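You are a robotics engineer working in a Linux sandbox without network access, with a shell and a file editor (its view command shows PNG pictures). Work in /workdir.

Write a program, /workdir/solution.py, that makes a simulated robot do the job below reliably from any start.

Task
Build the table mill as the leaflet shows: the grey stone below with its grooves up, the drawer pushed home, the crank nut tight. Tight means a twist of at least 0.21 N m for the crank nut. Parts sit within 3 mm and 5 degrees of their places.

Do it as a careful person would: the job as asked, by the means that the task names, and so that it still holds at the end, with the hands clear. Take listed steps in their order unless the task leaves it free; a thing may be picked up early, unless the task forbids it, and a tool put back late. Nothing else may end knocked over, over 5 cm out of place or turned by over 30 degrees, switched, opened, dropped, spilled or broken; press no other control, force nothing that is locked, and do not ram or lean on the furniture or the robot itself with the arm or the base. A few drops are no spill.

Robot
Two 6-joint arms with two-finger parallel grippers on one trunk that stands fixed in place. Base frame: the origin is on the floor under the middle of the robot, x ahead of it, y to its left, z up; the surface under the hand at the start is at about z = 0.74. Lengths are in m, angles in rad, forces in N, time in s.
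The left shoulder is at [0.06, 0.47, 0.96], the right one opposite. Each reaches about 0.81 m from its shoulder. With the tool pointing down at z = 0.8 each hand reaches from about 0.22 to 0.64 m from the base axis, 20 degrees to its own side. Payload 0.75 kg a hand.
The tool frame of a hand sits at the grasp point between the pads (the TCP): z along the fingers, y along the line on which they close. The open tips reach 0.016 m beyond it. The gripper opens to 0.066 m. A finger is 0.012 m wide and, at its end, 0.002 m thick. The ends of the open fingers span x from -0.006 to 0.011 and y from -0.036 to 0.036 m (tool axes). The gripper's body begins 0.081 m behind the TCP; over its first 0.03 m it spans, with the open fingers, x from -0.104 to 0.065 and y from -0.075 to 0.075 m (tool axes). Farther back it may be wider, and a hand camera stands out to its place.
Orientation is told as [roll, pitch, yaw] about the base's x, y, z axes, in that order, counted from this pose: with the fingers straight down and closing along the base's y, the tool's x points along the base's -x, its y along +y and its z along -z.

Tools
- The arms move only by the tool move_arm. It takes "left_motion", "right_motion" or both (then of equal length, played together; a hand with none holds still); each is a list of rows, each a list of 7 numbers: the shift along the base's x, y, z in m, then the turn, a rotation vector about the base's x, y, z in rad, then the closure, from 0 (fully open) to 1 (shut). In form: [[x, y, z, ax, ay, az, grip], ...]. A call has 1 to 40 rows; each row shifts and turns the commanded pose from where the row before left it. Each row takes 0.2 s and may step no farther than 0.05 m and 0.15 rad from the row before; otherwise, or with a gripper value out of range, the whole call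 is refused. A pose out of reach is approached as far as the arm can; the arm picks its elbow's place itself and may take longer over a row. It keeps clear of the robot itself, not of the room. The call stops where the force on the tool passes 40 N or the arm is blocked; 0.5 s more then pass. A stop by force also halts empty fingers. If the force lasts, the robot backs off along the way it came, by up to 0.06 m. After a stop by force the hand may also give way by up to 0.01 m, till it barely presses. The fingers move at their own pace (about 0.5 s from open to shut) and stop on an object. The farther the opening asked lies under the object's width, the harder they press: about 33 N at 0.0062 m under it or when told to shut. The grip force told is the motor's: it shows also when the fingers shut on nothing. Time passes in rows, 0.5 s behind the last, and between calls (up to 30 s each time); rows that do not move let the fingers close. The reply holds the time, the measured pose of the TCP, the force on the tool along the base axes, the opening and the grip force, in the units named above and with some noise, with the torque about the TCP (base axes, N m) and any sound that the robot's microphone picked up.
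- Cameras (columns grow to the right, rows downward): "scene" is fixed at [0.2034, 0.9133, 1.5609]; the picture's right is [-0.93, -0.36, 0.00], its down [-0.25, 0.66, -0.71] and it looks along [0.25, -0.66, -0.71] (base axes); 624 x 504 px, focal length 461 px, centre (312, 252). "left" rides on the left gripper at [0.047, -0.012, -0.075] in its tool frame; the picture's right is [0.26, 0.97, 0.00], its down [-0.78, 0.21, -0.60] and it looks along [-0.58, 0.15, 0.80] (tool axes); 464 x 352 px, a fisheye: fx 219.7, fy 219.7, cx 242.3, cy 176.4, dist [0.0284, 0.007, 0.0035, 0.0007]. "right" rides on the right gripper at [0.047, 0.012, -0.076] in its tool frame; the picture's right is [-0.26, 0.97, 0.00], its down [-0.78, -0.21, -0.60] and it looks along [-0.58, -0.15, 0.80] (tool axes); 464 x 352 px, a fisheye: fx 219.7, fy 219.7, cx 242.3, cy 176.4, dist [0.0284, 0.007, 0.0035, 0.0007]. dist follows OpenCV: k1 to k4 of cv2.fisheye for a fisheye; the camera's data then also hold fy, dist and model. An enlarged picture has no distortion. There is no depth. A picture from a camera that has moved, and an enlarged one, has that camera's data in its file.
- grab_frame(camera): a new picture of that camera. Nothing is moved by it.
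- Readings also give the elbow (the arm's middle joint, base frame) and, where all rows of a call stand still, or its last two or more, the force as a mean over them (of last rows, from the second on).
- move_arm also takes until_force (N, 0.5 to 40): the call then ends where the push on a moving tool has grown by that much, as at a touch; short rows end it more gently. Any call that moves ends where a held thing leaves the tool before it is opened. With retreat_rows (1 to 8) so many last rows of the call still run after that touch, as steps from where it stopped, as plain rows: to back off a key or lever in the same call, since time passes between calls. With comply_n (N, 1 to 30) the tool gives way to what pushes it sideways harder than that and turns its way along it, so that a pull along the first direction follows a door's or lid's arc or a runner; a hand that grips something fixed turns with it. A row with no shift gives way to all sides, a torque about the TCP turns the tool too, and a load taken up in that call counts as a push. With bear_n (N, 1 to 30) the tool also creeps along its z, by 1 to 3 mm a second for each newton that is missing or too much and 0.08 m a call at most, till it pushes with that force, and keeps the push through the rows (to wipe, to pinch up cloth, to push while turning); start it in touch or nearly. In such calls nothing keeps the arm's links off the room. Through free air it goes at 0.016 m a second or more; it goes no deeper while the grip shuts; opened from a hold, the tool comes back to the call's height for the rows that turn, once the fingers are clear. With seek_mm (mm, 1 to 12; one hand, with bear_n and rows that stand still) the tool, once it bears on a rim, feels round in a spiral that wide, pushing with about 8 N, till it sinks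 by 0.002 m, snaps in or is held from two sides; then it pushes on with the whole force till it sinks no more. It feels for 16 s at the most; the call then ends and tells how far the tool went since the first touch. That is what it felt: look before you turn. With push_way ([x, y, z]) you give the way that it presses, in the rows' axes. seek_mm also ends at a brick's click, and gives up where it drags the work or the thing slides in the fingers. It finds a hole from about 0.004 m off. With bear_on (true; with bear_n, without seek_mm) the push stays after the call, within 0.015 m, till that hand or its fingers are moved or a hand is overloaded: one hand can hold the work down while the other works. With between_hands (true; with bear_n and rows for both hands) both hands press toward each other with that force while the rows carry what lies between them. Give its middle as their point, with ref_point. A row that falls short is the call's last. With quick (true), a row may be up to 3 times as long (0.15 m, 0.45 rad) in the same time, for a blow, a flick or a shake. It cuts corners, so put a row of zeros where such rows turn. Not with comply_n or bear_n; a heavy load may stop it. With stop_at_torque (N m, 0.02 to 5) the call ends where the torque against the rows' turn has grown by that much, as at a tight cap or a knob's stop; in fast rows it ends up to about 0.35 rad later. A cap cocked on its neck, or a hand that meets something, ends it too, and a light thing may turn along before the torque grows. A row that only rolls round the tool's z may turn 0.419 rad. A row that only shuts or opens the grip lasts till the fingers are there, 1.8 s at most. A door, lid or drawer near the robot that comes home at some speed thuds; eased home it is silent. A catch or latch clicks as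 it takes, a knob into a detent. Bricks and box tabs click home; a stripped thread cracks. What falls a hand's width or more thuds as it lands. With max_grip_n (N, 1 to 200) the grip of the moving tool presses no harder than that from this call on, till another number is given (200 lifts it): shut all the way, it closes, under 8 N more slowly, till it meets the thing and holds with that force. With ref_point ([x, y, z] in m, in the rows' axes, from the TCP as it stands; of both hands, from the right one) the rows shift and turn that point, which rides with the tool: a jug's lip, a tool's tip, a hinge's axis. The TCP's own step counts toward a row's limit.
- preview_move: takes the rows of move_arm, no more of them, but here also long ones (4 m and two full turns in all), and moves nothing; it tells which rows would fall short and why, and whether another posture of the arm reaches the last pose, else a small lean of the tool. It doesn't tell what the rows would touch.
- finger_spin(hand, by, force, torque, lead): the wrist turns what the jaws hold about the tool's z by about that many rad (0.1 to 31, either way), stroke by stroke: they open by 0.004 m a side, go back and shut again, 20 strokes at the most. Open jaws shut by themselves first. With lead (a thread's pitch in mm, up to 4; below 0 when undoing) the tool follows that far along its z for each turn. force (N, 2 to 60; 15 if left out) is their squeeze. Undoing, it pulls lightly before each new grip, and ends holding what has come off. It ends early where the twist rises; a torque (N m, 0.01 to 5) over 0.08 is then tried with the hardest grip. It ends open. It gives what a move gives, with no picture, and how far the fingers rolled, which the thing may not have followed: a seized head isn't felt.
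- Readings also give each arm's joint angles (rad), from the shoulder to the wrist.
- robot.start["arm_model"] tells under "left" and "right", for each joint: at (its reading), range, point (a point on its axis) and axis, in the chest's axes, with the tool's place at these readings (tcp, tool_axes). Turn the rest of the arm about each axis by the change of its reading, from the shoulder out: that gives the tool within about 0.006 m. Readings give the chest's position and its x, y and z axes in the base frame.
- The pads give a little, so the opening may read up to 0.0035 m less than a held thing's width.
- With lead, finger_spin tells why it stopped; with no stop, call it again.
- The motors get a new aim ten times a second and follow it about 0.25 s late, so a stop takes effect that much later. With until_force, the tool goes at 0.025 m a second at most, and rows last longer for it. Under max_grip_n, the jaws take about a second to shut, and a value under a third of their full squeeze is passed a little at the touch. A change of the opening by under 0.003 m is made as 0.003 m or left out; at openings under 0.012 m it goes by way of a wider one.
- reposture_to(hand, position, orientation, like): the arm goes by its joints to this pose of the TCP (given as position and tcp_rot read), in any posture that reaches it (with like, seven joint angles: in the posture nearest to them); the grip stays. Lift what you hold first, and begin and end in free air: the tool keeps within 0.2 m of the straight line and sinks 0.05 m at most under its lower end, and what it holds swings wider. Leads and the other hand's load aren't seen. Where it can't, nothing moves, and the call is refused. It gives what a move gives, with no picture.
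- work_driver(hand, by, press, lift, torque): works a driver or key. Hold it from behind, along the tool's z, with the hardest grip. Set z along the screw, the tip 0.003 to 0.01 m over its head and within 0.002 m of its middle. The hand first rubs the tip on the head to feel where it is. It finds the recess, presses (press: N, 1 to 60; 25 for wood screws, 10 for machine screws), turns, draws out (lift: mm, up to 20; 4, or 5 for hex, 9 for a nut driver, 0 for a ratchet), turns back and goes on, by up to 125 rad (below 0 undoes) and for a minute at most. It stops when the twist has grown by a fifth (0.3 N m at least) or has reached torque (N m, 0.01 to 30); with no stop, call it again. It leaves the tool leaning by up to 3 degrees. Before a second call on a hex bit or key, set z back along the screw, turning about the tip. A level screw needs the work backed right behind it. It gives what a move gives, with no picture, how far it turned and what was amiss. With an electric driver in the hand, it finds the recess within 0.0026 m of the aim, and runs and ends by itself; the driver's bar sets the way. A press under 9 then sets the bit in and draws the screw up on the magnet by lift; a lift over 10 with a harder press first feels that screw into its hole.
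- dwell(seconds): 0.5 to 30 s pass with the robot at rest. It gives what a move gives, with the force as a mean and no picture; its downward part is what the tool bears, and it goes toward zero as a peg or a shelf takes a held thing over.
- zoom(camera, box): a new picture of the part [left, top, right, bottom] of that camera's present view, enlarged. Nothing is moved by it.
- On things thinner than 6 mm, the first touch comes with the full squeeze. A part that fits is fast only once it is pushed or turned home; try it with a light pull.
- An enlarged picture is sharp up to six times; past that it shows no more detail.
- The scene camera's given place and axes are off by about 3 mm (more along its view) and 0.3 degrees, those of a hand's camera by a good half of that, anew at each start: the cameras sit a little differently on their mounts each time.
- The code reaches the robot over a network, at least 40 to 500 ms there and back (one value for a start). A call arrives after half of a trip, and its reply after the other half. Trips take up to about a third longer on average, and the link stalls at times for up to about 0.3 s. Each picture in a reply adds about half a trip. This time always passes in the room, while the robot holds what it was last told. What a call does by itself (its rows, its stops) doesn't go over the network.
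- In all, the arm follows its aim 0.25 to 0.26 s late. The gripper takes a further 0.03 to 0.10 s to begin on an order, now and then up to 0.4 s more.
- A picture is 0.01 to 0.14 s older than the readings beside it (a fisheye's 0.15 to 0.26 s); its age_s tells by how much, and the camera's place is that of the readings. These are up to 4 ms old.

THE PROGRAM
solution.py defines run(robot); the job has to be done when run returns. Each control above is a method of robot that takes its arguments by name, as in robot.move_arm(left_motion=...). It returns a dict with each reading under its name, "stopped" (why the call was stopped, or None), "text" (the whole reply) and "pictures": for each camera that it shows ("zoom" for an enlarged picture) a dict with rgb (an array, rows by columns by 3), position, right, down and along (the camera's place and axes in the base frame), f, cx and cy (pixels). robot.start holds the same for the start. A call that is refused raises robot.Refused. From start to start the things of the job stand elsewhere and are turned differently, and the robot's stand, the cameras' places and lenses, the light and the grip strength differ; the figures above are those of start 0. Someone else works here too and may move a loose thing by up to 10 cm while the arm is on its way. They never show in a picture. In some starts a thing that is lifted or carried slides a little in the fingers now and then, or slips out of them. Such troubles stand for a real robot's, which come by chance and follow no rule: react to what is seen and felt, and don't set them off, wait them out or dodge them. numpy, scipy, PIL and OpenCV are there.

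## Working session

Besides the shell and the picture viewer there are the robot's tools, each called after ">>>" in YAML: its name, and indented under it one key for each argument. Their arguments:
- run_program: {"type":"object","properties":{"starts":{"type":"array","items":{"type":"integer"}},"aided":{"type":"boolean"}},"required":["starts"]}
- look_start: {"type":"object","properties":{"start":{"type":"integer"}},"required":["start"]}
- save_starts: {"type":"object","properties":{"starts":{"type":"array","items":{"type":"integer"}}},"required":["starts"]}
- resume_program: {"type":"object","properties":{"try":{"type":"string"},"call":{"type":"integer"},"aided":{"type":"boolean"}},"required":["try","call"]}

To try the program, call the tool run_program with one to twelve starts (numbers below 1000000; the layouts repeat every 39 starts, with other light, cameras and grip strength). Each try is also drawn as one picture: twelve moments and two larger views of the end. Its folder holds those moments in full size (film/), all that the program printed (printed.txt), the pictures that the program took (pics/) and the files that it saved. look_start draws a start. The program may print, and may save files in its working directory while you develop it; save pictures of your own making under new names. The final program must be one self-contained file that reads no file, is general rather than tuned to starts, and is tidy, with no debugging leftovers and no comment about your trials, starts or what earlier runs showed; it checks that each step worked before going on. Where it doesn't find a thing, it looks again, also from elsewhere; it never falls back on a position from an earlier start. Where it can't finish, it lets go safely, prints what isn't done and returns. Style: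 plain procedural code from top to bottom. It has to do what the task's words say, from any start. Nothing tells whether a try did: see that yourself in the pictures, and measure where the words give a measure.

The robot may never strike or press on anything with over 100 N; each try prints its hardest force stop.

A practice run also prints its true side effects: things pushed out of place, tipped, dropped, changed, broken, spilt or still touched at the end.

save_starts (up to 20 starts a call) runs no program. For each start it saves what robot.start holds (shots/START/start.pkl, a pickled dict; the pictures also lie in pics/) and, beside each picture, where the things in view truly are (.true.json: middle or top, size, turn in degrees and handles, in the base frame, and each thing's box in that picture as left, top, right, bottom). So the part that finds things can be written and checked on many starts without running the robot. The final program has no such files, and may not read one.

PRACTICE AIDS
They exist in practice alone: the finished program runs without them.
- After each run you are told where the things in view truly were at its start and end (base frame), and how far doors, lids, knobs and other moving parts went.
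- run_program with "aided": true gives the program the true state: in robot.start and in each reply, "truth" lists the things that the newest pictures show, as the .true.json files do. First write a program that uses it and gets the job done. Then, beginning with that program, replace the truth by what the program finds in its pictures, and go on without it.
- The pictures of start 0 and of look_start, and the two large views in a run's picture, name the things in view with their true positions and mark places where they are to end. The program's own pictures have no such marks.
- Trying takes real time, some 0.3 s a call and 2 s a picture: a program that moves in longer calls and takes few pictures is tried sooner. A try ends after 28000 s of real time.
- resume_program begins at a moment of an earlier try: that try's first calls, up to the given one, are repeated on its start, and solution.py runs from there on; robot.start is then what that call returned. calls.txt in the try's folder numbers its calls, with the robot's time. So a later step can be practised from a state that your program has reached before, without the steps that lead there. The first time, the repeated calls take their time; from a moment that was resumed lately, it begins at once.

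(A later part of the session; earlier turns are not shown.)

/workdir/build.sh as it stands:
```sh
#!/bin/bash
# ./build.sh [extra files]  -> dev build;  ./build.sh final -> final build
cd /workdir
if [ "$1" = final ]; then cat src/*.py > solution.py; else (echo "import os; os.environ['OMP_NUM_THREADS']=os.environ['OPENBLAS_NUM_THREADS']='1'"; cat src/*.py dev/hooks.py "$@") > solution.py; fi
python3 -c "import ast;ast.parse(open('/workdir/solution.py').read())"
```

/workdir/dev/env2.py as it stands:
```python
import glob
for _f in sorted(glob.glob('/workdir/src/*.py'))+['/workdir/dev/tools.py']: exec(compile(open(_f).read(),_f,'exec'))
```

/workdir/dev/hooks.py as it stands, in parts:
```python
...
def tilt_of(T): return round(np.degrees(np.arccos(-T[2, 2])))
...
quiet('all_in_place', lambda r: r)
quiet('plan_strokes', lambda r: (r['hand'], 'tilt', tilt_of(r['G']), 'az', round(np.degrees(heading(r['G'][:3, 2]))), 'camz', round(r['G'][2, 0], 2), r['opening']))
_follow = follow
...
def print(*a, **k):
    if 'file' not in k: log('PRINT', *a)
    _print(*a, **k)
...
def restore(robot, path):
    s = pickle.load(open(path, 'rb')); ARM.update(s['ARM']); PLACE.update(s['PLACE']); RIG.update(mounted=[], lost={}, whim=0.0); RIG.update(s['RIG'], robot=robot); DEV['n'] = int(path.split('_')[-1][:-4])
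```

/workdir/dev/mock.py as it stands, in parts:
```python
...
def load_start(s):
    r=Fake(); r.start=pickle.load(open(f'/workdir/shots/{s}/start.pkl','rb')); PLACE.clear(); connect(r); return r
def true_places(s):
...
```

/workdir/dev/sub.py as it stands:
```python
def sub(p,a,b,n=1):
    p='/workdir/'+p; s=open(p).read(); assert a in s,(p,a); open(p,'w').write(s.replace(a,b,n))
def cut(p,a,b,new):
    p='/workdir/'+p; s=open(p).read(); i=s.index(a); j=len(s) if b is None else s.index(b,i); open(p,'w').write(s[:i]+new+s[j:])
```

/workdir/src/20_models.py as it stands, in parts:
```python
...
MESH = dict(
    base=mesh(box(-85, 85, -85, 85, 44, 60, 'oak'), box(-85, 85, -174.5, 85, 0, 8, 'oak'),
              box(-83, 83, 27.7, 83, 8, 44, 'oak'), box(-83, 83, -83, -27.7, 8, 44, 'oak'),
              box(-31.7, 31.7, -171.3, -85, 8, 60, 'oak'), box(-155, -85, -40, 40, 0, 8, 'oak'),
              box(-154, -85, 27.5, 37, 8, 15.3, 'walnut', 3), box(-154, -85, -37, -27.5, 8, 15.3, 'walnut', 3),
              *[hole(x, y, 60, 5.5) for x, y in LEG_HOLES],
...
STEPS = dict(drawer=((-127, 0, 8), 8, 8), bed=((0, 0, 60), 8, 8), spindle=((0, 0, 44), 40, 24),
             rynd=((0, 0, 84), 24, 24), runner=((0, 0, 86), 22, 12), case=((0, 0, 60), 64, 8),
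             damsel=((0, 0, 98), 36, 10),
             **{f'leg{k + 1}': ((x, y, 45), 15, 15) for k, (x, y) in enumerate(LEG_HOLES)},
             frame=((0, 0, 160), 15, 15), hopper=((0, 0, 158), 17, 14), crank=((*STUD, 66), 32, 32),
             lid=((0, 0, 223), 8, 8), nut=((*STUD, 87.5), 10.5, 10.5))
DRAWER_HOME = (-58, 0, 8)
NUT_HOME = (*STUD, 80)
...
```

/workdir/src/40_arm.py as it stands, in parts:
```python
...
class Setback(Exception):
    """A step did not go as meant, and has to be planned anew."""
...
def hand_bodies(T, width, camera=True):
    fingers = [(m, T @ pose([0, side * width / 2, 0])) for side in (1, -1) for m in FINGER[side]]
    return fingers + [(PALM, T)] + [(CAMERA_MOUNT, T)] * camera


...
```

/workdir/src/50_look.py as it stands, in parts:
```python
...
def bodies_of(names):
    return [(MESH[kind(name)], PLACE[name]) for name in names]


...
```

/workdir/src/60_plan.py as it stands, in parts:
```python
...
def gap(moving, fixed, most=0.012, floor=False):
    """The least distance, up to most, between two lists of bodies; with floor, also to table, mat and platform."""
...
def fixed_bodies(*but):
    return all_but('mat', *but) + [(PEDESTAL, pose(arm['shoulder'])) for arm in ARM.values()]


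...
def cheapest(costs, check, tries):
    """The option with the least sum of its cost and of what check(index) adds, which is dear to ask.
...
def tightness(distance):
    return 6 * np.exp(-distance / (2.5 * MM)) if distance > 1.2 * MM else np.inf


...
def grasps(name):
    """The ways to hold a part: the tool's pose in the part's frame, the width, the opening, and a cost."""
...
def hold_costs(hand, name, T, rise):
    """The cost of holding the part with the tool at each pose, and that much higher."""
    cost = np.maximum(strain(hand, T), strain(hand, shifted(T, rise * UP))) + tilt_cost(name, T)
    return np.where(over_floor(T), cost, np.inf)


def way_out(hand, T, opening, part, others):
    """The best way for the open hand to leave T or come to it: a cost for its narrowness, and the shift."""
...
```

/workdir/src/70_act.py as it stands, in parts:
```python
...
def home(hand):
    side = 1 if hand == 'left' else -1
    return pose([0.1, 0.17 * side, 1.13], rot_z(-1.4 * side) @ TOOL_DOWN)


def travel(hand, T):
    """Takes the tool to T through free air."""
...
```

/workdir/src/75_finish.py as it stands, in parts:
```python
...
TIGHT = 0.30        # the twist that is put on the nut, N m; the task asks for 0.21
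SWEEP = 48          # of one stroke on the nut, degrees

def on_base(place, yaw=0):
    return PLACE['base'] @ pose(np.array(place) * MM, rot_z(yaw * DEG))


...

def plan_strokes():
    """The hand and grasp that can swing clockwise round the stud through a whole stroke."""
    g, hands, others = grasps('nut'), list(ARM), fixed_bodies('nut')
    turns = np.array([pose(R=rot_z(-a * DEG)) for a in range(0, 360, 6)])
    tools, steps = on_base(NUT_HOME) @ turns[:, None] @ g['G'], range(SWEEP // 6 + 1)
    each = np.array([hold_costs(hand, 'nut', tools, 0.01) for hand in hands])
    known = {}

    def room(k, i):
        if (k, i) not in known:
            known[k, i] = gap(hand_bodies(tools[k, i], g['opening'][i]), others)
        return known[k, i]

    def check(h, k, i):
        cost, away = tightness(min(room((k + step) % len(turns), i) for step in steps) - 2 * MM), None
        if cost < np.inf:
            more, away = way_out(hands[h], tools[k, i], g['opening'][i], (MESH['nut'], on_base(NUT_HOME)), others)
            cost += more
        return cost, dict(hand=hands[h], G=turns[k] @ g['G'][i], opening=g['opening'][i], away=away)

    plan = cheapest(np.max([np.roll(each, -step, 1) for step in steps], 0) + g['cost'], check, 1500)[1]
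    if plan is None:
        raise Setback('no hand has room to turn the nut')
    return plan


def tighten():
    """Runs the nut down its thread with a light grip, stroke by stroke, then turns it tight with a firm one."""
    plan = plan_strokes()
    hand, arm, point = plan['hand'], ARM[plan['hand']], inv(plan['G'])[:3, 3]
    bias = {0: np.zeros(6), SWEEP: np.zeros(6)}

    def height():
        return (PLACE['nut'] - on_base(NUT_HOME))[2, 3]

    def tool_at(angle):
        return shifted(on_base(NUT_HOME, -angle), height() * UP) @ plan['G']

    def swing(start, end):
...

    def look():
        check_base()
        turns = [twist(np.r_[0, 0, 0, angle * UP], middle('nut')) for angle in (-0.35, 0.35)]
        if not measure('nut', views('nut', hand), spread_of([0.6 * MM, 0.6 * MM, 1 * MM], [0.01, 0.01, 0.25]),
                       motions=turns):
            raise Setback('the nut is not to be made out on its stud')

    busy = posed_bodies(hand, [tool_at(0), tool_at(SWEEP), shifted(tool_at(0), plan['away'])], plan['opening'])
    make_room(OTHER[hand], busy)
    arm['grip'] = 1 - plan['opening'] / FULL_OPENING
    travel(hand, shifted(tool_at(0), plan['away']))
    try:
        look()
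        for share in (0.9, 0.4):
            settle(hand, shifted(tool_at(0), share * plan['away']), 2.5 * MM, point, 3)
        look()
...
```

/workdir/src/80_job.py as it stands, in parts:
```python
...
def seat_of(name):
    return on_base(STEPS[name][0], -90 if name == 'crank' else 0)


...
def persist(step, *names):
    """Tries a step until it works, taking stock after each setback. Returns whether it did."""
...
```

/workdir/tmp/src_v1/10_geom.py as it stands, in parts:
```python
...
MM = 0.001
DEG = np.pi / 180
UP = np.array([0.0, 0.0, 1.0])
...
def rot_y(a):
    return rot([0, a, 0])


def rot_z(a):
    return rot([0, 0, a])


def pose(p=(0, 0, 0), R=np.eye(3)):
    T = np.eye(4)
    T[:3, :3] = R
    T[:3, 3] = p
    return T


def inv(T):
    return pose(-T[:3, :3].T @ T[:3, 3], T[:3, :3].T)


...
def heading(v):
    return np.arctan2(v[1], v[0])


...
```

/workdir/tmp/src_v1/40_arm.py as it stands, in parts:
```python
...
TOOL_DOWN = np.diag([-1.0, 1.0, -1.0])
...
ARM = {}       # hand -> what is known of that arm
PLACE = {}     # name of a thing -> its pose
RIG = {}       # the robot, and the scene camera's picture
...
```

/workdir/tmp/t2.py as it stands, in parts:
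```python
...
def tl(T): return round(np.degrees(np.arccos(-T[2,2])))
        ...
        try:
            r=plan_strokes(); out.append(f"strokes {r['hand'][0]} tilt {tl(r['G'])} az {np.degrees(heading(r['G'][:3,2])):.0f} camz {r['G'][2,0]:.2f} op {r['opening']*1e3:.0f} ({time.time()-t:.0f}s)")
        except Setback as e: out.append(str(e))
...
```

```bash
cd /workdir; cat > tmp/t3.py <<'EOF'
exec(open('dev/mock.py').read())
for s in map(int,sys.argv[1:]):
    load_start(s); PLACE.update(true_places(s))
    for name in STEPS: PLACE[name]=seat_of(name)
    PLACE['drawer']=on_base(DRAWER_HOME)
    g=grasps('nut'); others=fixed_bodies('nut')
    for i,G in enumerate(g['G']):
        tilt=np.degrees(np.arccos(-G[2,2]))
        if not 14<tilt<62 or G[1,1]<0: continue
        row=[]
        for az in range(20,125,8):
            T=on_base(NUT_HOME,az-np.degrees(heading(G[:3,2])))@G
            c=hold_costs('right','nut',T,0.01); r=gap(hand_bodies(T,g['opening'][i]),others)
            row.append(f"{min(c,99):4.1f}/{r*1e3:2.0f}")
        print(f"{tilt:3.0f} {G[2,0]:5.2f}",*row)
EOF
export OMP_NUM_THREADS=1 OPENBLAS_NUM_THREADS=1; echo "az: $(seq 20 8 124 | tr '\n' ' ')"; python3 tmp/t3.py 0 26
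```

```text
az: 20 28 36 44 52 60 68 76 84 92 100 108 116 124 
 60 -0.87  1.9/ 5  2.6/ 1  4.9/-1 99.0/-2  8.4/-1  3.5/-1  2.2/-1  1.8/ 3  1.9/ 9  2.4/ 9  4.8/ 6 99.0/-1 99.0/-2 99.0/-2
 52 -0.79  1.5/ 5  2.0/ 1  3.8/-1 99.0/-1 99.0/-1  2.7/-1  1.6/-1  1.4/ 3  1.5/ 9  2.1/ 9  5.2/ 7 99.0/-1 99.0/-1 99.0/-1
 45 -0.71  1.1/ 4  1.2/ 1  1.5/-1  1.9/-1  1.7/-1  1.3/-1  1.1/-2  1.1/ 4  1.4/ 9  2.5/ 9  8.9/ 7 99.0/ 1 99.0/-2 99.0/-2
 38 -0.61  1.1/ 3  0.9/ 1  0.9/ 0  0.8/-0  0.8/ 2  0.9/ 3  1.0/ 4  1.2/ 8  1.9/ 9  4.9/ 9 99.0/ 9 99.0/ 6 99.0/ 3 99.0/ 3
 30 -0.50  2.3/ 2  1.5/ 3  1.2/ 2  1.1/ 4  1.2/ 7  1.3/ 8  1.8/ 9  3.0/ 9 99.0/ 9 99.0/ 9 99.0/ 9 99.0/ 9 99.0/ 9 99.0/ 8
 23 -0.38 99.0/ 2 99.0/ 5 99.0/ 5 99.0/ 9 99.0/ 9 99.0/ 9 99.0/ 9 99.0/ 9 99.0/ 9 99.0/ 9 99.0/10 99.0/ 9 99.0/10 99.0/10
 15 -0.26 99.0/ 3 99.0/ 7 99.0/ 8 99.0/ 9 99.0/10 99.0/ 8 99.0/ 7 99.0/ 6 99.0/ 7 99.0/ 9 99.0/ 7 99.0/ 6 99.0/ 7 99.0/10
 15  0.26 99.0/ 3 99.0/ 5 99.0/ 6 99.0/ 9 99.0/10 99.0/10 99.0/10 99.0/10 99.0/10 99.0/10 99.0/10 99.0/10 99.0/10 99.0/10
 23  0.38 99.0/ 3 99.0/ 3  9.8/ 2 99.0/ 5 99.0/ 8  9.0/10 99.0/10 99.0/10 99.0/10 99.0/10 99.0/10 99.0/10 99.0/10 99.0/ 9
 30  0.50  2.1/ 2  2.1/ 2  4.0/ 0 99.0/-0 99.0/ 3  2.8/ 4  2.0/ 7  2.5/10  5.1/10 99.0/10 99.0/10 99.0/ 9 99.0/ 5 99.0/ 3
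 38  0.61  1.2/ 2  1.2/ 2  2.5/ 0 99.0/-1  5.2/-1  1.6/-1  1.1/ 1  1.2/ 6  1.8/ 9  4.0/10 99.0/ 9 99.0/ 4 99.0/ 0 99.0/-1
 45  0.71  1.2/ 4  1.3/ 1  2.1/-1 99.0/-1  3.6/-1  1.6/-1  1.2/-1  1.2/ 3  1.4/10  2.3/10  7.5/ 7 99.0/-0 99.0/-1 99.0/-1
 52  0.79  1.5/ 5  2.0/ 1  4.1/-1 99.0/-1 99.0/-1  2.9/-1  1.7/-1  1.4/ 3  1.5/10  2.1/10  5.0/ 7 99.0/-0 99.0/-1 99.0/-1
 60  0.87  1.9/ 6  2.6/ 1  4.8/-1 99.0/-1  8.3/-2  3.5/-1  2.2/-2  1.8/ 3  1.8/10  2.4/10  4.8/ 6 99.0/-1 99.0/-1 99.0/-2
 60 -0.87  2.3/ 5  4.1/ 1 99.0/-1 99.0/-2  4.2/-1  2.4/-1  1.9/-1  1.8/ 3  2.2/ 9  4.1/ 9 99.0/ 6 99.0/-1 99.0/-2 99.0/-2
 52 -0.79  1.8/ 5  3.1/ 1 99.0/-1 99.0/-1  3.2/-1  1.8/-1  1.4/-1  1.5/ 3  2.0/ 9  4.3/ 9 99.0/ 7 99.0/-1 99.0/-1 99.0/-1
 45 -0.71  1.1/ 4  1.4/ 1  1.7/-1  1.8/-1  1.4/-1  1.1/-1  1.1/-2  1.4/ 4  2.2/ 9  6.9/ 9 99.0/ 7 99.0/ 1 99.0/-2 99.0/-2
 38 -0.61  1.0/ 3  0.9/ 1  0.9/ 0  0.9/-0  0.9/ 2  1.0/ 3  1.2/ 4  1.9/ 8  4.4/ 9 99.0/ 9 99.0/ 9 99.0/ 6 99.0/ 3 99.0/ 3
 30 -0.50  1.9/ 2  1.4/ 3  1.3/ 2  1.3/ 4  1.4/ 7  1.9/ 8  3.0/ 9 99.0/ 9 99.0/ 9 99.0/ 9 99.0/ 9 99.0/ 9 99.0/ 9 99.0/ 8
 23 -0.38 99.0/ 2 99.0/ 5 99.0/ 5 99.0/ 9 99.0/ 9 99.0/ 9 99.0/ 9 99.0/ 9 99.0/ 9 99.0/ 9 99.0/10 99.0/ 9 99.0/10 99.0/10
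 15 -0.26 99.0/ 3 99.0/ 7 99.0/ 8 99.0/ 9 99.0/10 99.0/ 8 99.0/ 7 99.0/ 6 99.0/ 7 99.0/ 9 99.0/ 7 99.0/ 6 99.0/ 7 99.0/10
 15  0.26 99.0/ 3 99.0/ 5 99.0/ 6 99.0/ 9 99.0/10 99.0/10 99.0/10 99.0/10 99.0/10 99.0/10 99.0/10 99.0/10 99.0/10 99.0/10
 23  0.38 99.0/ 3 99.0/ 3 99.0/ 2 99.0/ 5 99.0/ 8 99.0/10 99.0/10 99.0/10 99.0/10 99.0/10 99.0/10 99.0/10 99.0/10 99.0/ 9
 30  0.50  2.2/ 2  3.4/ 2 99.0/ 0 99.0/-0  3.5/ 3  2.2/ 4  2.6/ 7  5.0/10 99.0/10 99.0/10 99.0/10 99.0/ 9 99.0/ 5 99.0/ 3
 38  0.61  1.2/ 2  2.0/ 2 99.0/ 0 99.0/-1  2.0/-1  1.2/-1  1.2/ 1  1.7/ 6  3.6/ 9 99.0/10 99.0/ 9 99.0/ 4 99.0/ 0 99.0/-1
 45  0.71  1.3/ 4  1.8/ 1  5.2/-1  5.8/-1  1.8/-1  1.3/-1  1.2/-1  1.4/ 3  2.1/10  6.0/10 99.0/ 7 99.0/-0 99.0/-1 99.0/-1
 52  0.79  1.8/ 5  3.3/ 1 99.0/-1 99.0/-1  3.4/-1  1.8/-1  1.4/-1  1.5/ 3  2.0/10  4.1/10 99.0/ 7 99.0/-0 99.0/-1 99.0/-1
 60  0.87  2.3/ 6  4.0/ 1 99.0/-1 99.0/-1  4.1/-2  2.4/-1  1.9/-2  1.8/ 3  2.2/10  4.1/10 99.0/ 6 99.0/-1 99.0/-1 99.0/-2
```

```bash
cd /workdir; cat > tmp/t3.py <<'EOF'
exec(open('dev/mock.py').read())
for s in map(int,sys.argv[1:]):
    load_start(s); PLACE.update(true_places(s))
    for name in STEPS: PLACE[name]=seat_of(name)
    PLACE['drawer']=on_base(DRAWER_HOME)
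    for z,depth,op in ((13,5,39),(14.5,4,38)):
      for tilt in (26,29,32,35):
        G=pose([0,0,z*MM],rot_y(-tilt*DEG)@TOOL_DOWN)@pose([-2.5*MM,0,(depth-16)*MM])
        row=[]
        for az in range(20,100,8):
            T=on_base(NUT_HOME,az)@G
            c=hold_costs('right','nut',T,0.008); B=hand_bodies(T,op*MM)
            r,n,k=min((gap([b],bodies_of([n])),n,k) for n in ('crank','frame','leg4','leg1','hopper','case','lid') for k,b in enumerate(B))
            row.append(f"{min(c,99):4.1f}/{r*1e3:2.0f}{n[0]}{k}")
        print(z,tilt,*row)
EOF
export OMP_NUM_THREADS=1 OPENBLAS_NUM_THREADS=1; echo "az: $(seq 20 8 100 | tr '\n' ' ')"; python3 tmp/t3.py 0 26; python3 - <<'EOF'
exec(open('/workdir/dev/mock.py').read())
import collections
d=collections.defaultdict(list)
for s in range(39):
    r=load_start(s); P=true_places(s); d[tuple((P['base'][:2,3]*1e3).round())+tuple((ARM['right']['shoulder']*1e3).round())].append(s)
for k,v in d.items(): print(k,v)
EOF
```

```text
az: 20 28 36 44 52 60 68 76 84 92 100 
13 26  6.5/ 1f4  3.6/ 4c2  2.7/ 4c2  2.4/ 7c2  2.5/ 9c2  3.0/ 9c2  4.5/ 9c0 99.0/ 9c2 99.0/ 9c0 99.0/ 9c2
13 29  2.8/ 2f4  1.8/ 4c2  1.4/ 3c2  1.3/ 5c2  1.3/ 8c3  1.6/ 8c2  2.1/ 8c0  3.7/ 8c2 99.0/ 8c2 99.0/ 8c2
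13 32  1.6/ 2f4  1.2/ 3c2  1.0/ 1c2  0.9/ 3c2  0.9/ 6c3  1.1/ 7c3  1.3/ 8c3  2.0/ 8c0  4.3/ 8c2 99.0/ 8c0
13 35  1.2/ 2f4  1.0/ 2c2  0.8/-0c2  0.8/ 1c2  0.8/ 4c3  0.9/ 5c3  1.0/ 6c3  1.4/ 8c0  2.5/ 8c2 99.0/ 8c0
14.5 26  6.4/ 3f4  3.6/ 6c2  2.6/ 6c2  2.3/ 8c2  2.4/10c0  2.9/10c0  4.5/10c0 99.0/10c2 99.0/10c0 99.0/10c2
14.5 29  2.7/ 3f4  1.8/ 5c2  1.4/ 4c2  1.3/ 6c2  1.3/10c3  1.5/10c2  2.1/10c0  3.6/10c2 99.0/10c0 99.0/10c2
14.5 32  1.6/ 3f4  1.2/ 5c2  1.0/ 3c2  0.9/ 4c2  0.9/ 8c3  1.0/ 9c3  1.3/10c0  2.0/10c2  4.2/10c0 99.0/10c2
14.5 35  1.2/ 3f4  0.9/ 4c2  0.8/ 2c2  0.8/ 3c2  0.8/ 5c3  0.9/ 7c3  1.0/ 8c3  1.4/10c2  2.5/10c2 99.0/10c2
13 26  5.2/ 1f4  3.5/ 4c2  2.9/ 4c2  2.9/ 7c2  3.4/ 9c2  5.1/ 9c2 99.0/ 9c0 99.0/ 9c2 99.0/ 9c0 99.0/ 9c2
13 29  2.3/ 2f4  1.7/ 4c2  1.5/ 3c2  1.5/ 5c2  1.7/ 8c3  2.2/ 8c2  3.8/ 8c0 99.0/ 8c2 99.0/ 8c2 99.0/ 8c2
13 32  1.4/ 2f4  1.1/ 3c2  1.0/ 1c2  1.0/ 3c2  1.1/ 6c3  1.4/ 7c3  2.1/ 8c3  4.2/ 8c0 99.0/ 8c2 99.0/ 8c0
13 35  1.1/ 2f4  0.9/ 2c2  0.9/-0c2  0.9/ 1c2  0.9/ 4c3  1.1/ 5c3  1.4/ 6c3  2.5/ 8c0  7.0/ 8c2 99.0/ 8c0
14.5 26  5.1/ 3f4  3.4/ 6c2  2.8/ 6c2  2.8/ 8c2  3.4/10c0  5.0/10c0 99.0/10c0 99.0/10c2 99.0/10c0 99.0/10c2
14.5 29  2.2/ 3f4  1.7/ 5c2  1.4/ 4c2  1.4/ 6c2  1.6/10c3  2.2/10c2  3.7/10c0 99.0/10c2 99.0/10c0 99.0/10c2
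14.5 32  1.4/ 3f4  1.1/ 5c2  1.0/ 3c2  1.0/ 4c2  1.1/ 8c3  1.3/ 9c3  2.0/10c0  4.1/10c2 99.0/10c0 99.0/10c2
14.5 35  1.0/ 3f4  0.9/ 4c2  0.8/ 2c2  0.8/ 3c2  0.9/ 5c3  1.0/ 7c3  1.4/ 8c3  2.4/10c2  6.9/10c2 99.0/10c2
(np.float64(525.0), np.float64(155.0), np.float64(60.0), np.float64(-470.0), np.float64(960.0)) [0, 1, 2, 3, 5, 6, 7, 9, 10, 12, 13, 14, 15, 17, 18, 19, 20, 21, 22, 23, 24, 25, 28, 30, 31, 32, 34, 35, 36, 37, 38]
(np.float64(525.0), np.float64(105.0), np.float64(60.0), np.float64(-470.0), np.float64(960.0)) [4, 8, 16]
(np.float64(575.0), np.float64(5.0), np.float64(60.0), np.float64(-470.0), np.float64(960.0)) [11]
(np.float64(575.0), np.float64(105.0), np.float64(60.0), np.float64(-470.0), np.float64(960.0)) [26, 27, 29, 33]
```

```bash
cd /workdir; python3 - <<'EOF'
exec(open('dev/sub.py').read())
sub('src/75_finish.py', "SWEEP = 48          # of one stroke on the nut, degrees", "SWEEP = 44          # of one stroke on the nut, degrees\nPAST_NUT = 0.038    # the opening at which the fingers swing back round the nut")
cut('src/75_finish.py', 'def plan_strokes', 'def tighten', '''def plan_strokes():
    """The hand, and its grasp on the nut, that can swing clockwise round the stud through a whole stroke."""
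    hands, others, steps = list(ARM), fixed_bodies('nut'), range(SWEEP // 4 + 1)
    holds = np.array([[pose(14.5 * MM * UP, rot_z(-az * DEG) @ rot_y(-tilt * DEG) @ TOOL_DOWN @ rot_z(roll))
                       @ pose([-2.5 * MM, 0, -12 * MM]) for tilt in range(14, 39, 3) for roll in (0, np.pi)]
                      for az in range(0, 360, 4)])
    tools, known = on_base(NUT_HOME) @ holds, {}

    def room(k, i):
        if (k, i) not in known:
            known[k, i] = gap(hand_bodies(tools[k, i], PAST_NUT), others)
        return known[k, i]

    def check(h, k, i):
        cost = 2 * tightness(min(room((k + step) % len(holds), i) for step in steps) - 1 * MM)
        if cost == np.inf:
            return cost, None
        more, away = way_out(hands[h], tools[k, i], PAST_NUT, (MESH['nut'], on_base(NUT_HOME)), others)
        return cost + more, (hands[h], holds[k, i], away)

    each = np.array([hold_costs(hand, 'nut', tools, 0.008) for hand in hands])
    plan = cheapest(np.max([np.roll(each, -step, 1) for step in steps], 0), check, 2000)[1]
    if plan is None:
        raise Setback('no hand has room to turn the nut')
    return plan


''')
s=open('src/75_finish.py').read()
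i=s.index('def tighten')
t=s[i:].replace("""    plan = plan_strokes()
    hand, arm, point = plan['hand'], ARM[plan['hand']], inv(plan['G'])[:3, 3]
""","""    hand, G, away = plan_strokes()
    arm, point = ARM[hand], inv(G)[:3, 3]
""").replace("plan['G']","G").replace("plan['away']","away").replace("plan['opening']","PAST_NUT")
t=t.replace("    bias = {0: np.zeros(6), SWEEP: np.zeros(6)}","    bias = {0: np.zeros(6), SWEEP: np.zeros(6)}     # by how much the joints fall short at the ends of a stroke")
open('src/75_finish.py','w').write(s[:i]+t)
sub('dev/hooks.py',"(r['hand'], 'tilt', tilt_of(r['G']), 'az', round(np.degrees(heading(r['G'][:3, 2]))), 'camz', round(r['G'][2, 0], 2), r['opening'])","(r[0], 'tilt', tilt_of(r[1]), 'az', round(np.degrees(heading(r[1][:3, 2]))), 'camz', round(r[1][2, 0], 2))")
sub('tmp/t2.py',"""{r['hand'][0]} tilt {tl(r['G'])} az {np.degrees(heading(r['G'][:3,2])):.0f} camz {r['G'][2,0]:.2f} op {r['opening']*1e3:.0f}""","""{r[0][0]} tilt {tl(r[1])} az {np.degrees(heading(r[1][:3,2])):.0f} camz {r[1][2,0]:.2f}""")
EOF
export OMP_NUM_THREADS=1 OPENBLAS_NUM_THREADS=1; python3 tmp/t2.py 0 4 11 26 strokes
cat > dev/e6.py <<'EOF'
def main(robot):
    restore(robot, '/workdir/runs/025_start0/dbg/state_1098.pkl')
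    RIG['mounted'] = list(STEPS)[:-1]
    persist(mount, 'nut'); RIG['mounted'].append('nut'); persist(tighten)
    for hand in ARM: travel(hand, home(hand))
EOF
./build.sh dev/e6.py; ls runs/025_start0/dbg/state_109*
```

```text
0 strokes r tilt 29 az 68 camz -0.48 (1s)
4 strokes r tilt 23 az 68 camz -0.39 (1s)
11 strokes r tilt 20 az 72 camz -0.34 (2s)
26 strokes r tilt 29 az 68 camz -0.48 (0s)
runs/025_start0/dbg/state_1098.pkl
```

>>> resume_program:
  try: "025_start0"
  call: 1098

```text
start 0: the program ran to its end; ended at 2218 s after 397 calls; force stops 0; side effects: none; picture: runs/031_start0/film.png
truly, at the start (base frame, m): flour drawer middle [0.305, -0.043, 0.768], turned 116.0 degrees; bed stone middle [0.597, 0.356, 0.764], turned -52.0 degrees; mill spindle middle [0.35, 0.52, 0.784], turned -90.0 degrees; iron rynd middle [0.296, 0.436, 0.759], turned 98.0 degrees; runner stone middle [0.424, 0.34, 0.767], turned 158.0 degrees; stone case middle [0.54, 0.53, 0.789], turned -103.0 degrees; brass damsel middle [0.393, 0.47, 0.779], turned 149.0 degrees; turned leg middle [0.35, -0.165, 0.817], turned -90.0 degrees; turned leg middle [0.35, -0.215, 0.817], turned -90.0 degrees; turned leg middle [0.35, -0.265, 0.817], turned -90.0 degrees; turned leg middle [0.35, -0.315, 0.817], turned -90.0 degrees; hopper frame middle [0.521, -0.32, 0.758], turned 8.0 degrees; mill hopper middle [0.627, -0.109, 0.788], turned -151.0 degrees; hopper lid middle [0.455, -0.075, 0.767], turned -90.0 degrees; crank handle middle [0.292, 0.558, 0.775], turned 65.0 degrees; crank nut middle [0.36, 0.025, 0.761], turned -90.0 degrees
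truly, at the end (base frame, m): flour drawer middle [0.467, 0.155, 0.776], turned -91.0 degrees; runner stone middle [0.528, 0.153, 0.853], turned -130.0 degrees; stone case middle [0.526, 0.153, 0.849], turned -91.0 degrees; brass damsel middle [0.528, 0.153, 0.877], turned 25.0 degrees; turned leg middle [0.594, 0.221, 0.862], turned -106.0 degrees; turned leg middle [0.457, 0.086, 0.862], turned 16.0 degrees; turned leg middle [0.458, 0.222, 0.862], turned -17.0 degrees; hopper frame middle [0.525, 0.153, 0.918], turned 89.0 degrees; mill hopper middle [0.526, 0.153, 0.946], turned 0.0 degrees; hopper lid middle [0.527, 0.152, 0.99], turned -90.0 degrees; crank handle middle [0.524, 0.005, 0.841], turned -90.0 degrees; crank nut middle [0.524, 0.014, 0.841], turned -137.0 degrees
Trying anew: the right arm stopped: stopped in row 8 (right hand): the held thing left the tool; the commanded pose is now the measured one.
Trying anew: the right arm stopped: stopped in row 3 (right hand): the held thing left the tool; the commanded pose is now the measured one.
```

```bash
cd /workdir; grep -v calibrate runs/031_start0/log.txt | cut -c1-150 | awk '!/set_opening/' | sed -n '1,75p'
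```

```text
[1098 0 0] > mount nut
[1100 0 0]  all_in_place (2) True
[1100 0 1]  plan_fetching (0) nut 3.1 right tilt 37 camz -0.6 w 27.0 at [-2.3 -4.1 23.2]
[1100 0 1]  > take nut 0.045
[1101 1544 1]   travel (1) right [6.3 14.3 5.1 31.6 -22.3 4.2]
[1103 1544 2]   measure nut True score 0.75 r:0.68/99 s:0.79/159 moved [0.1 0 0.3 -2.2 2.2 -12.3]
[1104 1546 2]   settle (1) right [-0.3 2.3 3.1 5.6 -1.3 -2.5]
[1106 1549 2]   slide (2) right left -0.3 [0.3 1.5 1.1 7 -4.3 0.5] [-4.2 -7.1 3.5]
[1107 1549 2]   measure nut True score 0.73 r:0.73/124 moved [0.2 0.3 0.1 -0.2 1 -23]
[1108 1550 2]   settle (1) right [-0.9 -0.1 0 6.2 -2.6 -24.7]
[1111 1554 2]   slide (3) right left -0.3 [0.2 -0.2 0.3 4 -1.2 -21.5] [-3.6 -3.9 3.1]
[1111 1554 2]   settle (0) right [0.2 -0.2 0.3 4 -1.2 -21.5]
[1116 1562 2]   slide (4) right left 1.0 [-1.8 -0.3 1 21.8 -15.3 -19.5] [-0.5 0.8 -5.4]
[1118 1562 3]   measure nut True score 0.64 r:0.58/136 s:0.71/136 moved [0.1 -0.6 0.2 -1.6 -2.2 8.5]
[1118 1562 3]  > set_down right 0.0105 0.0105 0
[1119 1569 4]   travel (1) right [-1.4 -2.3 -2.6 -26.5 12.7 -4.1]
[1122 1573 6]   measure nut True score 0.67 r:0.61/139 l:0.75/92 moved [0 -0.3 0.1 -2.2 9.4 2.9]
[1122 1573 6]   OFF nut [1.7 3.5 44.4 23.4 -4.5] yaw 0.4 right
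[1123 1576 6]   settle (1) right [-0.9 -1.5 -3.2 -7 2.8 2.3]
[1125 1578 6]   slide (2) right left -2.8 [1.1 0.9 2.6 -6.7 -3.5 11.2] [3 2.4 1.7]
[1127 1578 7]   measure nut True score 0.65 r:0.58/136 l:0.75/94 moved [-0.2 0 0 1.5 5 2.6]
[1127 1578 7]   OFF nut [-1.7 -0.4 19.8 6.4 9] yaw -0.4 right
[1127 1578 7]   settle (0) right [1.7 0.4 -0.3 -6.4 -9 6.9]
[1129 1582 7]   slide (2) right left -0.4 [0.9 0.1 0.7 -7.8 -8.5 7.4] [0.3 -0.7 2.8]
[1129 1582 7]   settle (0) right [0.9 0.1 -0.3 -7.8 -8.5 7.4]
[1132 1586 7]   slide (3) right left -1.0 [-0.1 0.5 1 -11.2 -3.4 8.8] [2.4 2.4 3.8]
[1134 1586 9]   measure nut True score 0.59 r:0.55/135 l:0.66/80 moved [0 0.1 0.2 -18 22.3 15.1]
[1134 1586 9]   OFF nut [-0.4 0.1 0.4 -8 24.7] yaw 0.4 right
[1136 1591 9]   relax (2) right [-3.8 -2.1 1.8]
[1140 1596 9]   slide (3) right left 0.0 [-1.6 1 -0.4 33.6 -27.9 7] [-0.2 -2.2 -5.3]
[1142 1599 9]   slide (2) right left -0.2 [1.5 -1.8 -0.4 20 -18.6 2.5] [11.6 11.1 -2.1]
[1144 1599 9]   measure nut True score 0.74 r:0.78/104 l:0.72/147 moved [-0.4 0.5 0.4 1.5 -10.2 -2]
[1144 1599 9]   OFF nut [-0.3 0 0.4 -4.9 14.1] yaw 0.4 free
[1145 1599 9]  check_base 0.63/700 [-0.1 -0.2 -1.3]
[1145 1599 9] > tighten
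[1145 1599 10]  plan_strokes (0) right tilt 29 az 68 camz -0.48
[1146 1603 10]  travel (1) right [-0.4 3.3 0.6 7.9 -1.8 14.4]
[1147 1603 10]  check_base 0.63/700 [0 0 0.4]
[1148 1603 10]  measure nut True score 0.78 r:0.78/101 moved [-0.4 -0.2 -0.1 0.1 -0.1 24.8]
[1148 1603 10]  OFF nut [-0.4 0 0.2 -4.9 13.9] yaw 1.9 free
[1150 1606 11]  settle (2) right [0.7 -0.4 0 9.6 2.3 17.7]
[1153 1611 11]  settle (3) right [-1.3 -1 -3.8 -6.3 2.9 -7.9]
[1154 1611 11]  check_base 0.64/700 [0 0 -0.1]
[1155 1611 11]  measure nut True score 0.72 r:0.72/126 moved [0 -0.3 0.3 0.7 -0.3 -11.8]
[1155 1611 11]  OFF nut [-0.4 -0.3 0.6 -4.2 13.7] yaw 1.2 free
[1158 1616 11]  slide (3) right left -1.4 [0.8 1 1.6 -5.3 4.2 -0.6] [-12.6 -12.6 0.8]
[1159 1617 11]  settle (1) right [0.6 0.4 0.8 -5.4 4 -0.8]
[1161 1621 11]  swing 8 az 25 TZ 0.14 w 25.6 [-3.5 -1.5 24.9] [-5.2 -8.6 0]
[1163 1625 11]  swing 8 az 72 TZ -0.03 w 37.8 [-3.9 -2.1 28] [-13.5 -11.9 -0.1]
[1164 1625 11]  check_base 0.64/700 [0 0 -0.5]
[1165 1625 12]  measure nut True score 0.67 r:0.67/138 moved [0 0 0.1 -4.1 -4.5 395.8]
[1165 1625 12]  OFF nut [-0.3 -0.4 0.7 -11 8.2] yaw 23.9 free
[1167 1631 12]  swing 8 az 24 TZ 0.16 w 25.9 [-4.1 -1.7 27.5] [-7.5 -12.2 -3.4]
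[1169 1635 12]  swing 8 az 70 TZ -0.07 w 37.8 [-1.2 -0.5 29.1] [-11.4 -9.8 0.2]
[1171 1640 12]  swing 8 az 24 TZ 0.13 w 25.6 [-2.9 -1 28.8] [-9.5 -13.6 0.1]
[1173 1644 12]  swing 8 az 69 TZ -0.1 w 37.8 [-2.1 -2.8 22.1] [-10.4 -9.2 0.2]
[1175 1648 12]  swing 8 az 24 TZ 0.15 w 26.3 [-2.9 -1.2 23.2] [-10.1 -14.7 0]
[1177 1652 12]  swing 8 az 69 TZ -0.09 w 38.5 [-0.4 -2.1 28.2] [-8.9 -7.7 0.7]
[1179 1657 12]  swing 8 az 23 TZ 0.1 w 27.4 [-2.1 -0.8 28.7] [-6.9 -9.7 0.1]
[1181 1661 12]  swing 8 az 68 TZ -0.11 w 38.5 [-1.4 -2.8 23.8] [-13.5 -11.9 0]
[1182 1661 12]  check_base 0.65/700 [0 0 0.2]
[1183 1661 12]  measure nut True score 0.67 r:0.67/140 moved [0.1 -0.1 -0.7 -1 -0.3 134.1]
[1183 1661 12]  OFF nut [-0.2 -0.5 -0.1 -12.6 7.5] yaw -28.5 free
[1185 1666 12]  swing 8 az 25 TZ 0.21 w 29.5 [-3.6 -1.4 24.9] [-10.1 -13.3 -0.3]
[1187 1670 12]  swing 8 az 68 TZ -0.09 w 37.4 [-2.3 -1.2 28] [-12.6 -11.6 -0.2]
[1189 1675 12]  swing 8 az 24 TZ 0.21 w 25.9 [-2.8 -0.9 27.6] [-8 -11.9 -1.2]
[1191 1678 12]  swing 8 az 68 TZ -0.14 w 37.8 [-0.5 -3.1 25.2] [-13.2 -11.6 -0.1]
[1193 1683 12]  swing 8 az 23 TZ 0.15 w 29.5 [-3.9 -1.5 25.9] [-8.2 -11.7 -0.2]
[1195 1687 12]  swing 8 az 68 TZ -0.15 w 37.4 [-1.5 -6.3 26.7] [-12.9 -11.6 0.2]
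[1197 1691 12]  swing 8 az 24 TZ 0.16 w 25.9 [-1.1 -0.2 25.8] [-7.2 -11.3 -0.3]
[1199 1695 12]  swing 8 az 68 TZ -0.05 w 37.8 [-0.9 -0.9 27.1] [-9.5 -8.5 0.6]
[1200 1695 12]  check_base 0.64/700 [0 0 -0.2]
[1201 1695 13]  measure nut True score 0.69 r:0.69/139 moved [-0.1 0 -0.4 -4.2 -2.7 -122.8]
[1201 1695 13]  OFF nut [-0.3 -0.5 -0.5 -16.9 6.7] yaw 24.5 free
[1203 1700 13]  swing 8 az 25 TZ 0.17 w 28.8 [-3.3 -1.3 27.4] [-8.5 -12.6 0.1]
```

```bash
cd /workdir; grep -v calibrate runs/031_start0/log.txt | cut -c1-150 | awk '!/set_opening/' | tail -75
```

```text
[1377 1993 21]  OFF nut [-0.1 -0.4 -4.4 -23.2 6.1] yaw 26.7 free
[1379 2000 21]  swing 8 az 25 TZ 0.17 w 27.0 [-4.6 -2 27.6] [-10.1 -12.3 -0.2]
[1381 2004 21]  swing 8 az 69 TZ -0.09 w 38.2 [-2.1 -3 24.5] [-13.3 -11.2 0.4]
[1383 2008 21]  swing 8 az 23 TZ 0.04 w 29.5 [-3.6 -1.2 24.9] [-7.3 -10.1 -0.2]
[1385 2012 21]  swing 8 az 67 TZ -0.07 w 37.8 [-1.8 -4.5 27.3] [-8.8 -7.8 0.7]
[1387 2016 21]  swing 8 az 24 TZ 0.17 w 25.6 [-2 -0.7 25.3] [-8.2 -11.3 0.1]
[1389 2020 21]  swing 8 az 69 TZ -0.15 w 37.8 [-2.2 -3.5 26.6] [-12.9 -11.4 0.3]
[1391 2024 21]  swing 8 az 23 TZ 0.18 w 29.2 [-3 -1.1 28.1] [-8.4 -11.3 -0.7]
[1393 2028 21]  swing 8 az 68 TZ -0.1 w 38.2 [0.5 -1.7 25.8] [-13.4 -11.8 0.1]
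[1394 2028 21]  check_base 0.64/700 [-0.1 0 -0.3]
[1395 2028 22]  measure nut True score 0.62 r:0.62/139 moved [0 0 -0.6 -1.3 -1.6 226.2]
[1395 2028 22]  OFF nut [0 -0.4 -5 -26.9 3.3] yaw -20.3 free
[1397 2035 22]  swing 8 az 25 TZ 0.19 w 25.9 [-3.5 -1.3 25.8] [-9.9 -12.2 0.4]
[1399 2038 22]  swing 8 az 67 TZ -0.12 w 37.8 [-0.2 -3.8 24.7] [-12.4 -10.9 0.2]
[1401 2042 22]  swing 8 az 24 TZ 0.2 w 27.4 [-3.6 -1.1 24.7] [-11.1 -14.1 0.1]
[1403 2046 22]  swing 8 az 69 TZ -0.08 w 37.4 [-2.3 -0.1 28] [-13.2 -11.5 0.4]
[1405 2051 22]  swing 8 az 24 TZ 0.11 w 29.5 [-2.5 -0.8 28.2] [-9.2 -12.3 0.5]
[1407 2054 22]  swing 8 az 69 TZ -0.12 w 37.4 [-3.6 -3.6 24.3] [-13.1 -11.3 0.4]
[1409 2059 22]  swing 8 az 23 TZ 0.22 w 25.9 [-4.7 -1.4 24] [-11.2 -15.1 -0.4]
[1411 2063 22]  swing 8 az 67 TZ -0.11 w 37.8 [-0.6 -1.7 28] [-13 -11.3 0.6]
[1412 2063 22]  check_base 0.64/700 [0.1 -0.1 -0.2]
[1413 2063 23]  measure nut True score 0.64 r:0.64/138 moved [0 0 -0.5 -1.7 -0.3 -260.2]
[1413 2063 23]  OFF nut [-0.1 -0.4 -5.5 -26.8 7.7] yaw 24.8 free
[1415 2069 23]  swing 8 az 24 TZ 0.16 w 29.5 [-2.5 -0.9 28.8] [-8.9 -12.1 -1.2]
[1417 2073 23]  swing 8 az 68 TZ -0.14 w 38.5 [-1.5 -4.8 27.2] [-12.7 -11.6 0.2]
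[1419 2078 23]  swing 8 az 23 TZ 0.17 w 25.9 [-3.7 -0.9 26.6] [-10.8 -13.2 0.7]
[1421 2082 23]  swing 8 az 67 TZ -0.13 w 37.8 [0.8 -4.2 24.6] [-10.4 -9.2 0.4]
[1423 2087 23]  swing 8 az 24 TZ 0.11 w 26.3 [-2.6 -0.7 25.2] [-8.9 -10.6 -0.3]
[1425 2091 23]  swing 8 az 68 TZ -0.13 w 38.2 [-0.5 -4.6 26.7] [-13 -11.2 0.1]
[1427 2096 23]  swing 8 az 25 TZ 0.19 w 28.4 [-3.1 -0.8 27.1] [-8.6 -11.4 -0.2]
[1429 2100 23]  swing 8 az 68 TZ -0.12 w 38.5 [0.2 -2.7 25.4] [-12.7 -11.9 0.3]
[1430 2100 23]  check_base 0.64/700 [0 0 0.3]
[1431 2100 24]  measure nut True score 0.60 r:0.60/140 moved [0 0 -0.6 -1.6 -3.8 198.5]
[1431 2100 24]  OFF nut [0 -0.4 -6.1 -32.4 3.2] yaw -23.9 free
[1433 2106 24]  swing 8 az 24 TZ 0.12 w 26.3 [-5.7 -1.9 25.7] [-11.4 -14.2 0.9]
[1435 2110 24]  swing 8 az 68 TZ -0.07 w 38.5 [-1.9 -1.3 26.1] [-5.8 -4.9 0.9]
[1437 2114 24]  swing 8 az 24 TZ 0.13 w 25.6 [-3.3 -1 26.3] [-11.2 -13.8 0.3]
[1439 2118 24]  swing 8 az 68 TZ -0.1 w 37.8 [-3.3 -4.4 25.4] [-12.8 -10.9 0.1]
[1441 2123 24]  swing 8 az 24 TZ 0.18 w 25.9 [-1.9 -0.5 23.7] [-10.9 -14.2 -0.2]
[1443 2127 24]  swing 8 az 67 TZ -0.09 w 37.8 [-3.1 0.5 29.2] [-12.8 -11.4 0.6]
[1445 2132 24]  swing 8 az 25 TZ 0.17 w 25.6 [-3 -0.7 28.4] [-8.8 -12.1 0.3]
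[1447 2136 24]  swing 8 az 68 TZ -0.09 w 37.8 [-1.4 -3.7 23.7] [-12.1 -10.3 0.6]
[1448 2136 24]  check_base 0.63/700 [-0.1 0 0.1]
[1449 2136 25]  measure nut True score 0.60 r:0.60/139 moved [0 -0.1 -0.6 -0.9 1.7 -197.8]
[1449 2136 25]  OFF nut [-0.1 -0.6 -6.7 -30.3 8.2] yaw 24.8 free
[1451 2142 25]  swing 8 az 24 TZ 0.08 w 29.5 [-5.1 -1.6 25.4] [-8.9 -10.7 0.1]
[1453 2146 25]  swing 8 az 68 TZ -0.14 w 38.5 [0.3 -4.7 27.4] [-13.2 -11.8 0.2]
[1455 2151 25]  swing 8 az 24 TZ 0.23 w 29.5 [-1.8 0 26.6] [-10.7 -13.4 0.7]
[1457 2155 25]  swing 8 az 67 TZ -0.15 w 37.8 [1.9 -4.9 25.3] [-11.4 -9.9 0.9]
[1459 2160 25]  swing 8 az 24 TZ 0.26 w 29.5 [-5 -1.7 25.2] [-11.7 -13.6 0]
[1461 2164 25]  swing 8 az 68 TZ -0.13 w 37.8 [-0.2 -3.6 25.7] [-12.6 -11.4 0]
[1463 2168 25]  swing 8 az 24 TZ 0.28 w 29.5 [-3.9 -1.3 25.2] [-11.4 -13.7 0.1]
[1465 2172 25]  swing 8 az 68 TZ -0.13 w 37.8 [-0.3 -2.3 27.2] [-11.4 -10.1 0.2]
[1466 2172 25]  check_base 0.63/700 [0.1 0 -0.2]
[1467 2172 26]  measure nut True score 0.63 r:0.63/142 moved [0.2 0.2 -0.2 3.2 -0.5 479.9]
[1467 2172 26]  OFF nut [0.2 -0.2 -6.9 -31.5 -2.2] yaw -7.7 free
[1469 2178 26]  swing 8 az 25 TZ 0.21 w 29.5 [-4.5 -1.4 25.5] [-11.1 -13.7 -0.1]
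[1471 2182 26]  swing 8 az 68 TZ -0.06 w 37.8 [-4.1 -1.3 27.7] [-11.1 -9.9 0.4]
[1472 2182 26]  check_base 0.65/700 [-0.1 0 -0.4]
[1473 2182 26]  measure nut True score 0.64 r:0.64/139 moved [-0.1 0.1 0 3.5 3 44.5]
[1473 2182 26]  OFF nut [0.1 -0.1 -6.9 -26.3 -4.4] yaw -5.1 free
[1476 2186 26]  settle (3) right [0.4 1.2 1.2 5 1.6 -2.3]
[1478 2189 26]  swing 2 az 64 TZ 0.01 w 27.4 [-1.4 -3.8 25.1] [11.1 9.6 1.3]
[1479 2190 26]  swing 2 az 59 TZ -0.0 w 26.3 [-1.6 -2.9 25.3] [11.9 10.6 0.2]
[1480 2192 26]  swing 2 az 56 TZ 0.01 w 25.6 [-1.7 -2.5 25.3] [13.8 12.6 -0.1]
[1481 2194 26]  swing 2 az 51 TZ 0.34 w 25.2 [-2.2 -2.8 25.3] [14.3 13.2 -0.1]
[1482 2195 26]  swing 2 az 48 TZ 0.39 w 25.2 [-2.8 -2.9 25.5] [-0.3 -2.6 -3.3]
[1483 2197 26]  swing 2 az 43 TZ 0.55 w 25.2 [-4.1 -3.2 25.5] [0.1 -2.1 -2.6]
[1484 2198 26]  swing 2 az 40 TZ 0.66 w 25.6 [-4.4 -2.9 25.3] [-7.7 -11.4 0.1]
[1486 2202 26]  swing 8 az 69 TZ -0.03 w 38.5 [-5.5 -0.3 26.9] [-12.8 -12 0.3]
[1491 2208 26]  slide (3) right left -1.3 [-0.2 0.9 -1.1 13.2 -13 -4] [-2.6 -2.7 -4.3]
[1493 2211 26]  slide (2) right left -0.5 [-0.8 -0.6 -0.7 18 -19.2 -15.5] [1.7 1.8 -3.5]
[1494 2212 26] travel (1) left [-1.4 -0.4 0.1 -3.4 -5.9 -3.8]
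[1495 2218 26] travel (1) right [-5.6 0.8 -13.2 -29.2 24.7 8.6]
[1495 2218 26] END MB 196
```

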